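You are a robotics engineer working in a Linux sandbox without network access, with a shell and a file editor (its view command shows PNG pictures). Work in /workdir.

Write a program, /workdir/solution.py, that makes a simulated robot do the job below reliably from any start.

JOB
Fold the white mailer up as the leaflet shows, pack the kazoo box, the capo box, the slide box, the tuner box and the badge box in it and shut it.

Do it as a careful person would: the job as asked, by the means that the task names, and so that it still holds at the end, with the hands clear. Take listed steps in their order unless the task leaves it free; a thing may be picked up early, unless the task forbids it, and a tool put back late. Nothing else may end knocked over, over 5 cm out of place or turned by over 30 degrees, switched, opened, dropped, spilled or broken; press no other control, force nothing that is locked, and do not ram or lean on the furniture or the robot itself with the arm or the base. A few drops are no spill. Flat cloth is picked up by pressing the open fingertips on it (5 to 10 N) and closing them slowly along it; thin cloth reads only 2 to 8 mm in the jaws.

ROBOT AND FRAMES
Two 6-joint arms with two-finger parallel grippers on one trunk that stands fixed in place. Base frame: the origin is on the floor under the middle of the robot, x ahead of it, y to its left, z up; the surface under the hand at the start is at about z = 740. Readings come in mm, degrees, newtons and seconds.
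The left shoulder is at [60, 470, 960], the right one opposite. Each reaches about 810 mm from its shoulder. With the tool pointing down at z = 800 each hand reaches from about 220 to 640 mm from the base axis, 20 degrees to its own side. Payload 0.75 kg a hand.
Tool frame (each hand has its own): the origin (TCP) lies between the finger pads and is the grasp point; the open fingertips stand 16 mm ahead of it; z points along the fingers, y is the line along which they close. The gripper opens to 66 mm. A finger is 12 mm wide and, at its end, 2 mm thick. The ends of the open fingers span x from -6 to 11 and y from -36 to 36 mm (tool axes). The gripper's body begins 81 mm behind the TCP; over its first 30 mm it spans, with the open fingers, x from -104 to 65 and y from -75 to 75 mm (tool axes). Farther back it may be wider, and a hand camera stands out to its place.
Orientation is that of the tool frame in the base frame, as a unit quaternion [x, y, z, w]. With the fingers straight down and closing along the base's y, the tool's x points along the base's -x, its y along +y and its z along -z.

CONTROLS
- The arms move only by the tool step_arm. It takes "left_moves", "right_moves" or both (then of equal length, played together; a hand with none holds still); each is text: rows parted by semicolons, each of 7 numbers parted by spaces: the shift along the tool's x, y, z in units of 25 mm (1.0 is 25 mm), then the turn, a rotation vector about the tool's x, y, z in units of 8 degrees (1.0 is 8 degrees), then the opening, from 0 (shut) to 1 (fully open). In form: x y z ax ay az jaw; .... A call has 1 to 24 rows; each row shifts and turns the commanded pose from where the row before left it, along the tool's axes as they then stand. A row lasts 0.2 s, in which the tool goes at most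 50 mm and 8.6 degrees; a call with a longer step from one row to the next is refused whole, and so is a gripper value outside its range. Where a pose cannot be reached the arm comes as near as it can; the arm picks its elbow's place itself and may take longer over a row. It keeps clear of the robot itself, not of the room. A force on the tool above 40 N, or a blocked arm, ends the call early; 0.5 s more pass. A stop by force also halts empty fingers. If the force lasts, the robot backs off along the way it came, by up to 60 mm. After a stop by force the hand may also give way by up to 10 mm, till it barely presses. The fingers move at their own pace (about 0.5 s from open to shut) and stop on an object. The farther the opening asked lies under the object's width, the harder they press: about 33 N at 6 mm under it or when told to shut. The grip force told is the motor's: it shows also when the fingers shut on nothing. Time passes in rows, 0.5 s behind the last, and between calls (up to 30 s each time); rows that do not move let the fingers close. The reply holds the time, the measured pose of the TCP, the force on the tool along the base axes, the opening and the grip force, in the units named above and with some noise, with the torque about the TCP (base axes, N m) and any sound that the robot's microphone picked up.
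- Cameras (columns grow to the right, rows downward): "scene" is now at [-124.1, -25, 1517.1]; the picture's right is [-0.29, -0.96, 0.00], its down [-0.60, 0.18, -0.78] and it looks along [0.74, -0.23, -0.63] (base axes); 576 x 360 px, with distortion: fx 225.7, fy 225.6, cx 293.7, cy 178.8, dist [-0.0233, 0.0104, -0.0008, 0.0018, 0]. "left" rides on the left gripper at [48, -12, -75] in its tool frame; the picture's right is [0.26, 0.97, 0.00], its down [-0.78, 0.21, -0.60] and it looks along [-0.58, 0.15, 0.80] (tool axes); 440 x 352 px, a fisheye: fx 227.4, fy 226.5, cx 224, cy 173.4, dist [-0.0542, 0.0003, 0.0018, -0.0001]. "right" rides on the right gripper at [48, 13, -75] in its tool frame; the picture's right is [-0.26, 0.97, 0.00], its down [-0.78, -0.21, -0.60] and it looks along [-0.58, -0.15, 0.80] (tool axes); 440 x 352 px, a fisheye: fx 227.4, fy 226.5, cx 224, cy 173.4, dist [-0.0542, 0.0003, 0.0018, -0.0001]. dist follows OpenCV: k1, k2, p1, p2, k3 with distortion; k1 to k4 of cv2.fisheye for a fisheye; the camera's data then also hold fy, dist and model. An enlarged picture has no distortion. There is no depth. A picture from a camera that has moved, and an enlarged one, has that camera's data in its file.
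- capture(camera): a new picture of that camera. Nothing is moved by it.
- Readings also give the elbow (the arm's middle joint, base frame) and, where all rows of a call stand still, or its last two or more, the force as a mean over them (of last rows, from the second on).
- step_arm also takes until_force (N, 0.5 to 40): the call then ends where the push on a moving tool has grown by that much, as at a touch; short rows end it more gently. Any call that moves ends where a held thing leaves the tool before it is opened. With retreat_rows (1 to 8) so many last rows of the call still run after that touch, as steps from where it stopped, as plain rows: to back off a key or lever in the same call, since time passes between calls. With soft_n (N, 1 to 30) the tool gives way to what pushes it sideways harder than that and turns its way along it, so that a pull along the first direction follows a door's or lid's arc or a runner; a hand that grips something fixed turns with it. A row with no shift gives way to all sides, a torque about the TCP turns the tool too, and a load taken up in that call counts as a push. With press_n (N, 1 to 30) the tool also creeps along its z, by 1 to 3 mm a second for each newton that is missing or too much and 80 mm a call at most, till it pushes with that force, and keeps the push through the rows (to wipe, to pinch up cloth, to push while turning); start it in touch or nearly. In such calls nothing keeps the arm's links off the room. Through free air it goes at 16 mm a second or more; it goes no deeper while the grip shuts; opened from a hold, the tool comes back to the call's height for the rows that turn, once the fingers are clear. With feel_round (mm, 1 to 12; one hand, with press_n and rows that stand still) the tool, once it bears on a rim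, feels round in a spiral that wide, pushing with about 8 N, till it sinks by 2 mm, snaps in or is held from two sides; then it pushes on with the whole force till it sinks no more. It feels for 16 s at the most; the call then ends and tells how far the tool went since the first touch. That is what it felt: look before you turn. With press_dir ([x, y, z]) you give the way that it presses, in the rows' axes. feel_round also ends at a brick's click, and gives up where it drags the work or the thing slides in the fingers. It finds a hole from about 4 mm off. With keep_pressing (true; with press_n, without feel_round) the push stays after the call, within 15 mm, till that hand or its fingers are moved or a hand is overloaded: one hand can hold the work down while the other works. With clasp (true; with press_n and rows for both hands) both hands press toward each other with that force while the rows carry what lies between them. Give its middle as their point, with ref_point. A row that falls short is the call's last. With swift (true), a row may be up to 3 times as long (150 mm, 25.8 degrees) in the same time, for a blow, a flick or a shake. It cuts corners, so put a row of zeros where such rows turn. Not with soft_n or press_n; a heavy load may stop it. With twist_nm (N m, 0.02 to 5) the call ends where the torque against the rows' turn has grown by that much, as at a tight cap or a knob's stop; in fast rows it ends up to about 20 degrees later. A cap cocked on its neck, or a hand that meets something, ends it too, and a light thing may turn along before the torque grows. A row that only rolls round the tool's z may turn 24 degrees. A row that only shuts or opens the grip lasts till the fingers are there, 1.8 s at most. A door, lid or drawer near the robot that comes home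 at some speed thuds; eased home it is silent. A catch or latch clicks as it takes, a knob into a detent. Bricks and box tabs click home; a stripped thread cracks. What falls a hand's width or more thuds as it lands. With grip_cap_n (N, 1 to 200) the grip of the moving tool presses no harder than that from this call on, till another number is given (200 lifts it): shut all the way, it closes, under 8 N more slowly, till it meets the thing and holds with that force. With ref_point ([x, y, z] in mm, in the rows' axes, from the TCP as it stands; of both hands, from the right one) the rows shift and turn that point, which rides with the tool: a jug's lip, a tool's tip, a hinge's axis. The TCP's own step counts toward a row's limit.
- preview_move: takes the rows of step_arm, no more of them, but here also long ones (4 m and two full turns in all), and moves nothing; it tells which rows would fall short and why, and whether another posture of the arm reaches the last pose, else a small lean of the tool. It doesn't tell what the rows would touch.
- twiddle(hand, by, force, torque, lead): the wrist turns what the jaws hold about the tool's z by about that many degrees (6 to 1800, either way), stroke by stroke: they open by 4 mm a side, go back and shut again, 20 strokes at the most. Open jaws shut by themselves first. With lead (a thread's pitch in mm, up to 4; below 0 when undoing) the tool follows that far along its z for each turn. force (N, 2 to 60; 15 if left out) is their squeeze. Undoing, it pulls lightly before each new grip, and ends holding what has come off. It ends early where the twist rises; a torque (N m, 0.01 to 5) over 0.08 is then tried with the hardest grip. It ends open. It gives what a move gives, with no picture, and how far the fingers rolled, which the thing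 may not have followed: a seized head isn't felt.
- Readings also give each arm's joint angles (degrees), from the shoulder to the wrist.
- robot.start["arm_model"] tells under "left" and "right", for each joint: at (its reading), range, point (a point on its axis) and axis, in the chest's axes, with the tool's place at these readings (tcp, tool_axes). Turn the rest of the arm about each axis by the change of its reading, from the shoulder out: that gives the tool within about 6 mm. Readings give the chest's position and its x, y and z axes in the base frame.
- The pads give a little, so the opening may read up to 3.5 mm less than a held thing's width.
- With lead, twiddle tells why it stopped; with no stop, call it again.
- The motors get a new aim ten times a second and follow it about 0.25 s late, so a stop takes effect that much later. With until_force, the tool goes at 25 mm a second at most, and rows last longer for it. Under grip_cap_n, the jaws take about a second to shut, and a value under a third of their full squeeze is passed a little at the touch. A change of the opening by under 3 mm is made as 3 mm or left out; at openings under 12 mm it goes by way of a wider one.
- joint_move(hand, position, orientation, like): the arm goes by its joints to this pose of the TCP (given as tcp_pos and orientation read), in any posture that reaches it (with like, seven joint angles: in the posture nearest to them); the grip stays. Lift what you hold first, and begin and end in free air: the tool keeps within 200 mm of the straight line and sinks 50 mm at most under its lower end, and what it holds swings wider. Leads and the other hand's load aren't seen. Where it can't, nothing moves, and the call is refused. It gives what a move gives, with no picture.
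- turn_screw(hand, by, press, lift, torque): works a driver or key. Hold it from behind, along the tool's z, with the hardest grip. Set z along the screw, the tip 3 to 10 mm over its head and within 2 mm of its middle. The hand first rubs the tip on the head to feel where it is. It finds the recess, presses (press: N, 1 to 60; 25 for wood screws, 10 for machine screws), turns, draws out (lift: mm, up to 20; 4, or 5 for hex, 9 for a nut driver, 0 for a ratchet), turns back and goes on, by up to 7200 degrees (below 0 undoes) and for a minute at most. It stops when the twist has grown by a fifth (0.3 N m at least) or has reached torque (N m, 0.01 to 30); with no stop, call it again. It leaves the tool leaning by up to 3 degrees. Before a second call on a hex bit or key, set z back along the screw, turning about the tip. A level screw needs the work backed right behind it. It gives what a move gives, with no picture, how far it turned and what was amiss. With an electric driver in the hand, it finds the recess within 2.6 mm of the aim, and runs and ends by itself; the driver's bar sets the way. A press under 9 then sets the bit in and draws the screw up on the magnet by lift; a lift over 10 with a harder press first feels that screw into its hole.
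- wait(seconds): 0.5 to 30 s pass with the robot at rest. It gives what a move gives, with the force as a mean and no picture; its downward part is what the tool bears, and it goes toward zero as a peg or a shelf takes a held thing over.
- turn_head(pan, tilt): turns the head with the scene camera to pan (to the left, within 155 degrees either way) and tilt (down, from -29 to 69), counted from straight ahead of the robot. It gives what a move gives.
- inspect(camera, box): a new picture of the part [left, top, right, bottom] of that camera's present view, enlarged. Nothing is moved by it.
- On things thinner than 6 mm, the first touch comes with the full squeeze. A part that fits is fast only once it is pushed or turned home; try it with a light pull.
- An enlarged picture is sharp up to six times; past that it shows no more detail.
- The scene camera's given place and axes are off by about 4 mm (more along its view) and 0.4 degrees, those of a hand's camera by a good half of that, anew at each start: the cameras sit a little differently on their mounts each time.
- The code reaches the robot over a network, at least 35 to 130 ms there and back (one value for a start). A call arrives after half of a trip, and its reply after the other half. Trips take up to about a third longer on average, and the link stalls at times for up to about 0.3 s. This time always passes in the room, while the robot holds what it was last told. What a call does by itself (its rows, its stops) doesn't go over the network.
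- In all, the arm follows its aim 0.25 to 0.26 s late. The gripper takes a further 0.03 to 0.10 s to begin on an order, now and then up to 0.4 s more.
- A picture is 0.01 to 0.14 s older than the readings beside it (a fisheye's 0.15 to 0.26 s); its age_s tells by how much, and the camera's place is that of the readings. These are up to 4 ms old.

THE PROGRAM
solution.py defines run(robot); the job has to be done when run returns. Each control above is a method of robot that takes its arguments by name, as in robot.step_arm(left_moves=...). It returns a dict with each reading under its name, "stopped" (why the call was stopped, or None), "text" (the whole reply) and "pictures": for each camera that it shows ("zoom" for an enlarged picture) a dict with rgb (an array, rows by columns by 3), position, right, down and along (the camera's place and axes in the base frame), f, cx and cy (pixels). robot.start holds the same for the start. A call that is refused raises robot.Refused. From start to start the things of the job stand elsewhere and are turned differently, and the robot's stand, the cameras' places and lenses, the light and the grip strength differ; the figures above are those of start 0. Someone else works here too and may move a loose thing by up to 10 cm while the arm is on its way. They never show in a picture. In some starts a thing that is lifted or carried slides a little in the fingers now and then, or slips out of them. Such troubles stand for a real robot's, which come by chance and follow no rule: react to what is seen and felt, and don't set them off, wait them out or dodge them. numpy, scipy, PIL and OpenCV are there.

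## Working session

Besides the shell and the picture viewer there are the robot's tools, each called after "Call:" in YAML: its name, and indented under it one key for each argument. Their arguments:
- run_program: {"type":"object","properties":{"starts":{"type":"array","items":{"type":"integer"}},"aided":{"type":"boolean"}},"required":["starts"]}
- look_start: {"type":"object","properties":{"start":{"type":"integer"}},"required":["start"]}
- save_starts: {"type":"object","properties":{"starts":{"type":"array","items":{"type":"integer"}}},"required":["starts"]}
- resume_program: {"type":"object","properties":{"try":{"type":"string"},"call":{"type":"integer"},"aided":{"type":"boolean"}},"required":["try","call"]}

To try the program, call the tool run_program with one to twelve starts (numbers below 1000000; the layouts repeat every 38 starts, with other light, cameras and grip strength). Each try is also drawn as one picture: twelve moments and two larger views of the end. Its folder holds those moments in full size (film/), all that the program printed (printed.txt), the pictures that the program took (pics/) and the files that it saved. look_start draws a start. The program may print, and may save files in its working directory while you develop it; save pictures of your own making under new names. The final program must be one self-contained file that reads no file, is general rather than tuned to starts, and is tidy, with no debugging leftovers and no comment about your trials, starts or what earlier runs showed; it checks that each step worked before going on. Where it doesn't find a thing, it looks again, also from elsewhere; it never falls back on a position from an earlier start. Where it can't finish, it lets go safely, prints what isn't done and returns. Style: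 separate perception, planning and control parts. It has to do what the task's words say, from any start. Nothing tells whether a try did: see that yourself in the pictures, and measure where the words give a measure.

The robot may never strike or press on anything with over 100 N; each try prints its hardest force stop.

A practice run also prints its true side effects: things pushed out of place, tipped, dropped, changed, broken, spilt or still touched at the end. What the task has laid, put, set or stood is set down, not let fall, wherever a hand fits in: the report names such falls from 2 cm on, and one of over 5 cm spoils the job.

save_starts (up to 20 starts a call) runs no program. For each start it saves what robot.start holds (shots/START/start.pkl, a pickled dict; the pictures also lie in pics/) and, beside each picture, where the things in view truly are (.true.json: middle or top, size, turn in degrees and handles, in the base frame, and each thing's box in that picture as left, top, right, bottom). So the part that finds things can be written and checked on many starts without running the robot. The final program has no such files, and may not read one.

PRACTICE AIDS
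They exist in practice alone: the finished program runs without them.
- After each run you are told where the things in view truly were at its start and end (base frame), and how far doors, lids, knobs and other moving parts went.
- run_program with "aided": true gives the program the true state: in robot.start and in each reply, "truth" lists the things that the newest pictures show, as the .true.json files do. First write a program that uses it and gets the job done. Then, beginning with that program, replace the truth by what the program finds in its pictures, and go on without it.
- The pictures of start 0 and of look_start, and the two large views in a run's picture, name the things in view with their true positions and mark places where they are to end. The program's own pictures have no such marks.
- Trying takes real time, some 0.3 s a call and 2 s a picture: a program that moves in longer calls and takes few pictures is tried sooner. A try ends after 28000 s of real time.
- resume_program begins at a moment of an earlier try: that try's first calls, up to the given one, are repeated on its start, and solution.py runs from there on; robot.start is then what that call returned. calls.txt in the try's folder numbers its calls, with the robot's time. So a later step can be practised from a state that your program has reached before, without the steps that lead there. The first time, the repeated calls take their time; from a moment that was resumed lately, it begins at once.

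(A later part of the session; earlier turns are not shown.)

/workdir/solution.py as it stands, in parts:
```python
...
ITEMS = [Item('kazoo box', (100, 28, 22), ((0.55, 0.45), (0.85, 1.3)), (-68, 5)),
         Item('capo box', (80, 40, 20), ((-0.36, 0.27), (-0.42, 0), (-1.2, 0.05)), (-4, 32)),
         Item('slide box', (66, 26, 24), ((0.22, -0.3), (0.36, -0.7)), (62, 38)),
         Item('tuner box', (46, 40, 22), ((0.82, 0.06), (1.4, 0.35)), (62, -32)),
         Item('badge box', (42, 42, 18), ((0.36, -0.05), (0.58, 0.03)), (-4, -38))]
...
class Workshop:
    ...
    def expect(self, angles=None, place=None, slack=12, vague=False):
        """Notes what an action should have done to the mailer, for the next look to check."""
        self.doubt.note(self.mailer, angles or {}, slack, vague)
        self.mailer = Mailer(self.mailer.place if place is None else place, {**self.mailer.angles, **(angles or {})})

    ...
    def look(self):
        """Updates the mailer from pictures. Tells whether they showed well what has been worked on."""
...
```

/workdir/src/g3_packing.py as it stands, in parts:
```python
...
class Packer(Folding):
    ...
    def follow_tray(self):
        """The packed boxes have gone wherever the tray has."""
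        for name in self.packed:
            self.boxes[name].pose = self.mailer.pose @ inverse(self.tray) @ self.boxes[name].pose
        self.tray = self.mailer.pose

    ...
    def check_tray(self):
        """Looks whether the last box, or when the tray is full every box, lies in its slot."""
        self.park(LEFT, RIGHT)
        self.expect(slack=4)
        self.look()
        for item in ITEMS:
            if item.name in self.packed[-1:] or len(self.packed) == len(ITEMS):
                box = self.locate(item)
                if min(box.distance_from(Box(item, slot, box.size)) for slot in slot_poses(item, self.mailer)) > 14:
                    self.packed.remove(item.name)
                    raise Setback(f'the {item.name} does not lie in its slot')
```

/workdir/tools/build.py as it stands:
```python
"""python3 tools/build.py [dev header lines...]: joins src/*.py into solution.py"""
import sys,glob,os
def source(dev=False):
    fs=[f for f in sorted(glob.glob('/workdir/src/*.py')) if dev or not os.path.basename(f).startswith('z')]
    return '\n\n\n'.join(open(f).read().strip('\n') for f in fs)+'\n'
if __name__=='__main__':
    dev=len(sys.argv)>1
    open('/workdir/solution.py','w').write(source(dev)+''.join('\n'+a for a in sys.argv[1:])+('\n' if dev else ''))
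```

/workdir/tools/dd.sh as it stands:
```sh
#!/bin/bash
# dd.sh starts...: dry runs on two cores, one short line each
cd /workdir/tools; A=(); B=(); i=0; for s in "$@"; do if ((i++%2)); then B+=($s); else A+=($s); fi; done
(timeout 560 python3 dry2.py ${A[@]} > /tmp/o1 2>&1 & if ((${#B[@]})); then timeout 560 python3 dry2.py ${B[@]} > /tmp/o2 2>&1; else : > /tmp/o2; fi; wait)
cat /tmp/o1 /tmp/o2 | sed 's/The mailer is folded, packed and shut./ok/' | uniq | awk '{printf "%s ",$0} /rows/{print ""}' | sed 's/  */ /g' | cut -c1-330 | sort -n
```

Call:
resume_program:
  try: "132_start158"
  call: 664
  aided: true

```text
start 158: the program ran to its end; ended at 2474 s after 786 calls; force stops 0; side effects: none; picture: runs/142_start158/film.png
truly, at the start (base frame, mm): white mailer middle [302.0, -416.0, 741.0], turned 156.0 degrees; kazoo box middle [217.0, 66.0, 760.0], turned 102.0 degrees; white mailer inside top [301.0, -418.0, 743.0], turned 156.0 degrees; capo box middle [289.0, 77.0, 759.0], turned 95.0 degrees; slide box middle [361.0, 88.0, 761.0], turned 104.0 degrees; tuner box middle [444.0, 56.0, 760.0], turned 96.0 degrees; badge box middle [430.0, 143.0, 758.0], turned 103.0 degrees; mailer leaflet middle [619.0, -315.0, 873.0], turned -74.0 degrees; white mailer left front ear middle [471.0, -363.0, 741.0], turned to -0.0 degrees (shut 90.0, open 0.0); order board middle [333.0, 84.0, 744.0], turned 99.0 degrees; white mailer wall top middle [362.0, -281.0, 741.0], turned to -0.0 degrees (shut 90.0, open 0.0); white mailer front wall middle [350.0, -308.0, 741.0], turned to -0.0 degrees (shut 90.0, open 0.0); white mailer inner wall middle [374.0, -254.0, 741.0], turned to 0.0 degrees (shut 90.0, open 0.0); white mailer left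 side middle [423.0, -471.0, 741.0], turned to 0.0 degrees (shut 90.0, open 0.0); white mailer right front ear middle [228.0, -255.0, 741.0], turned to -0.0 degrees (shut 90.0, open 0.0); white mailer left back ear middle [375.0, -578.0, 741.0], turned to 0.0 degrees (shut 90.0, open 0.0)
truly, at the end (base frame, mm): white mailer middle [350.0, -236.0, 741.0], turned 179.0 degrees; white mailer inside top [350.0, -238.0, 743.0], turned 179.0 degrees; badge box middle [354.0, -196.0, 752.0], turned 89.0 degrees; white mailer back wall middle [348.0, -328.0, 768.0], turned to 87.7 degrees (shut 90.0, open 0.0); white mailer lid middle [349.0, -243.0, 791.0], turned to 94.4 degrees (shut 90.0, open 0.0); white mailer right lid wing middle [248.0, -238.0, 770.0], turned to 92.2 degrees (shut 90.0, open 0.0); white mailer right side middle [243.0, -234.0, 768.0], turned to 89.6 degrees (shut 90.0, open 0.0); white mailer left lid wing middle [452.0, -242.0, 770.0], turned to 89.8 degrees (shut 90.0, open 0.0)
truly, parts that move: white mailer left front ear turns from 90 (shut) to 0 (open) degrees: -0 at the start, -0 to 90 on the way, 89.6 at the end; white mailer wall top turns from 90 (shut) to 0 (open) degrees: -0 at the start, -0 to 80.5 on the way, 78.3 at the end; white mailer front wall turns from 90 (shut) to 0 (open) degrees: -0 at the start, -0 to 90.5 on the way, 89.6 at the end; white mailer inner wall turns from 90 (shut) to 0 (open) degrees: 0 at the start, 0 to 121.7 on the way, 100.8 at the end; white mailer left side turns from 90 (shut) to 0 (open) degrees: 0 at the start, 0 to 89.9 on the way, 89.6 at the end; white mailer right front ear turns from 90 (shut) to 0 (open) degrees: -0 at the start, -0 to 90 on the way, 89.6 at the end; white mailer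 left back ear turns from 90 (shut) to 0 (open) degrees: 0 at the start, 0 to 115.3 on the way, 89.5 at the end; white mailer back wall turns from 90 (shut) to 0 (open) degrees: -0.2 at the start, -1.2 to 90.5 on the way, 87.7 at the end
Setback: the far wing stands at 1 degrees only.
Setback: the slide box is not held.
The mailer is folded, packed and shut.
```

```bash
cd /workdir; for r in 141_start127 142_start158; do grep -v "^  box\|^  look\|^  low\|^  hand\|^  touch\|^  level" runs/$r/notes.txt | cut -c1-120 | tr '\n' ';'; echo; echo; done
```

```text
resumed 132_start127 792;pack_next @792 t=1355;SETBACK the kazoo box is out of reach;let_go @797 t=1355;move_mailer [ 380. -225.  184.] @799 t=1355;pack_next @813 t=1383;  pick kazoo box left lean 45 to [ 515. -100.  120.] relay;pack_next @835 t=1416;  pick kazoo box right lean 12 to [ 446.3 -225.3   93.7] tray;pack_next @865 t=1460;  pick capo box right lean 35 to [ 392.4 -254.9   94. ] tray;pack_next @892 t=1498;  pick slide box right lean 24 to [ 327.5 -265.3   94.1] tray;pack_next @918 t=1535;  pick tuner box right lean 35 to [ 319.3 -195.9  183.6] tray;move_mailer [ 380. -225.  184.] @944 t=1574;pack_next @959 t=1593;  pick badge box right lean 0 to [ 379.7 -187.1  273.3] tray;close_lid @988 t=1634;tuck_flap @1009 t=1675;press_lid @1018 t=1696;let_go @1037 t=1722;end 1037 cpu 45;

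resumed 132_start158 664;move_mailer [ 365.  -259.5  184. ] @664 t=1147;roll_front_wall @678 t=1178;tuck_in @701 t=1213;heard 789 click, click;move_mailer [ 365. -375.  190.] @799 t=1383;fold far wing @815 t=1406;SETBACK the far wing stands at 1 degrees only;let_go @842 t=1443;fold far wing @845 t=1448;fold far wing @871 t=1481;fold far wing @888 t=1510;fold far wing @904 t=1538;fold far wing @920 t=1570;move_mailer [ 365. -360.  202.] @935 t=1598;fold near wing @951 t=1621;fold near wing @978 t=1658;fold near wing @993 t=1685;fold near wing @1009 t=1717;fold flap @1023 t=1744;fold flap @1047 t=1776;fold flap @1061 t=1802;fold flap @1075 t=1829;move_mailer [ 365. -255.  178.] @1090 t=1859;raise_back_wall @1104 t=1878;lift_lid @1126 t=1927;move_mailer [ 350. -255.  184.] @1149 t=1978;pack_next @1162 t=2001;  pick kazoo box left lean S35 to [275.4  43.6 102.3] slide;pack_next @1199 t=2062;  pick kazoo box right lean 35 to [ 422.2 -256.2  273.5] tray;pack_next @1227 t=2103;  pick capo box right lean 24 to [ 365.8 -282.9   91.1] tray;pack_next @1254 t=2141;  pick slide box left lean 0 to [290.  50.  90.] relay;SETBACK the slide box is not held;let_go @1266 t=2162;move_mailer [ 350. -255.  190.] @1272 t=2174;pack_next @1285 t=2194;  pick slide box right lean 24 to [ 298.9 -302.    99.6] tray;pack_next @1312 t=2237;  pick tuner box right lean 35 to [ 287.4 -233.   189.6] tray;pack_next @1337 t=2274;  pick badge box left lean 0 to [315.  50.  90.] relay;pack_next @1356 t=2304;  pick badge box right lean 0 to [ 354.4 -213.1   99. ] tray;move_mailer [ 335. -240.  178.] @1385 t=2349;close_lid @1400 t=2372;tuck_flap @1424 t=2420;press_lid @1434 t=2443;let_go @1450 t=2470;end 1450 cpu 94;
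```

```bash
cd /workdir; python3 tools/build.py; cp solution.py dev/solution_final_d.py; awk 'length>120' solution.py | wc -l; python3 -m pyflakes solution.py 2>&1 | head -5; diff dev/solution_final_c.py solution.py; cd tools; export OMP_NUM_THREADS=1 PYTHONPATH=$PYTHONPATH:.; ./dd.sh 13 19
```

```text
0
python3.13: No module named pyflakes
25a26,29
> class OutOfReach(Setback):
>     """No way is found to get a box into the tray, as that stands."""
> 
> 
1575a1580
>     PRESSES = (14, 17, 11, 14, 19, 9)
1627c1632
<     def at(self, u, z, _, slid):
---
>     def at(self, u, z, _=0, slid=0):
2191c2196
<             raise Setback(f'the {self.box.item.name} is out of reach')
---
>             raise OutOfReach(f'the {self.box.item.name} is out of reach')
2745c2750
<         self.tuck_in(tuck, [roll.at(*step) for step in roll.LEAVE])
---
>         self.tuck_in(tuck, roll)
2747c2752
<     def tuck_in(self, stroke, way_out):
---
>     def tuck_in(self, stroke, roll):
2761c2766
<         rig.line(LEFT, *way_out, step=10)
---
>         rig.line(LEFT, *[roll.at(*step) for step in roll.LEAVE], step=10)
2767,2769c2772,2779
<         for _ in range(4):
<             if rig.clicks < TABS:
<                 self.enter_tabs(stroke)
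---
>         self.fasten_wall(stroke, roll)
> 
>     def fasten_wall(self, stroke, roll):
>         """Gets the tabs of the pinched double wall into their slots, and lets go of it."""
>         rig = self.rig
>         thicknesses = [self.enter_tabs(stroke) for _ in range(4) if rig.clicks < TABS]
>         if rig.clicks < TABS and thicknesses[-1] < 4 * CARD:
>             self.press_wall_top(stroke, roll)
2780c2790,2793
<         """Leans the hand on the lightly held double wall, which rubs the inner wall's tabs down into their slots."""
---
>         """Leans the hand on the lightly held double wall, which rubs the inner wall's tabs down into their slots.
> 
>         Returns how thick the wall was in the first, firm grip.
>         """
2785a2799
>         thickness = rig.opening(RIGHT)
2786a2801,2823
>         return thickness
> 
>     def press_wall_top(self, stroke, roll):
>         """A steep wall top keeps the tabs too high: the left fingertips press it down while they are entered."""
>         rig = self.rig
>         rig.follow(RIGHT, [stroke.wedged(lean) for lean in span(20, 0, 4)])
>         self.expect({**LATCHED, 'wall top': 60, 'inner wall': 120}, slack=8)
>         self.look()
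>         roll.base = self.mailer.pose
>         rig.line(LEFT, roll.at(-20, 85), step=10)
>         for u in roll.PRESSES:
>             rig.line(LEFT, roll.at(u, 72), step=8)
>             rig.settle(LEFT)
>             rig.line(LEFT, roll.at(u, 59), step=3)
>             rig.touch_down(LEFT, 25, TIP)
>             rig.grip(LEFT, 0, rows=2)
>             if rig.clicks < TABS:
>                 self.enter_tabs(stroke)
>             rig.bear(LEFT, 0)
>             rig.line(LEFT, roll.at(u + 3, 72), step=8)
>             if rig.clicks >= TABS:
>                 break
>         rig.line(LEFT, roll.at(-20, 85), roll.at(-60, 110), step=10)
2948c2985,2988
<         self.packed, self.failed_grasps = [], []
---
>         self.packed, self.failed_grasps, self.tray = [], [], np.eye(4)
> 
>     def loose(self):
>         return [item for item in ITEMS if item.name not in self.packed]
2952a2993,3002
>     def follow_tray(self):
>         """The packed boxes have gone wherever the tray has."""
>         for name in self.packed:
>             self.boxes[name].pose = self.mailer.pose @ inverse(self.tray) @ self.boxes[name].pose
>         self.tray = self.mailer.pose
> 
>     def plan_transfer(self, box, mailer):
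>         return TransferPlanner(self.kinematics(), self.room, self.survey, mailer,
>                                box, self.others(box.item), self.failed_grasps).plan()
> 
2992d3041
<         loose = [item for item in ITEMS if item.name not in self.packed]
2994,2996c3043,3045
<         for item in loose:
<             self.locate(item)
<         box, transfer = self.approach(self.boxes[loose[0].name])
---
>         self.follow_tray()
>         boxes = [self.locate(item) for item in self.loose()]
>         box, transfer = self.approach(boxes[0])
3007,3008c3056
<             transfer = TransferPlanner(self.kinematics(), self.room, self.survey, self.mailer,
<                                        box, self.others(box.item), self.failed_grasps).plan()
---
>             transfer = self.plan_transfer(box, self.mailer)
3144c3192
<         loose = ' and the '.join(item.name for item in ITEMS if item.name not in self.packed)
---
>         loose = ' and the '.join(item.name for item in self.loose())
3158c3206
<         except Setback:
---
>         except Setback as setback:
3159a3208,3209
>             if isinstance(setback, OutOfReach):
>                 self.rule_out_places(self.boxes[self.loose()[0].name])
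3161a3212,3225
> 
>     def rule_out_places(self, box):
>         """Strikes out one place for packing after the other, if that leads to one at which the box can be packed."""
>         failures, place = list(self.planner.failures), self.mailer.place
>         for _ in range(12):
>             self.planner.failures += [('packing', place)] * 2
>             move = self.planner.next_move('packing', self.mailer)
>             if not move:
>                 break
>             place = move.place
>             with contextlib.suppress(OutOfReach):
>                 self.plan_transfer(box, Mailer(place, self.mailer.angles))
>                 return
>         self.planner.failures = failures
13 ok l35 r12 r35 r24 r35 r0 rows 5252 calls 509 19s 
19 ok l35 r35 r35 r12 r0 r0 rows 5094 calls 496 18s 
```

```bash
cd /workdir; python3 - <<'E'
p='src/g3_packing.py'; s=open(p).read()
s=s.replace("""        self.expect(slack=4)
        self.look()
        for item in ITEMS:""","""        self.expect(slack=4)
        self.look()
        self.follow_tray()
        for item in ITEMS:""")
open(p,'w').write(s)
E
python3 tools/build.py; cp solution.py dev/solution_final_d.py; python3 -c "import ast;ast.parse(open('solution.py').read())"; cd tools; export OMP_NUM_THREADS=1 PYTHONPATH=$PYTHONPATH:.; ./dd.sh 20 22
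```

```text
20 ok l0 r12 l0 r0 l0 r0 l0 r12 l0 r0 rows 5601 calls 554 28s 
22 ok l0 r12 l0 r0 l0 r0 l0 r12 l24 r0 rows 5564 calls 539 22s 
```

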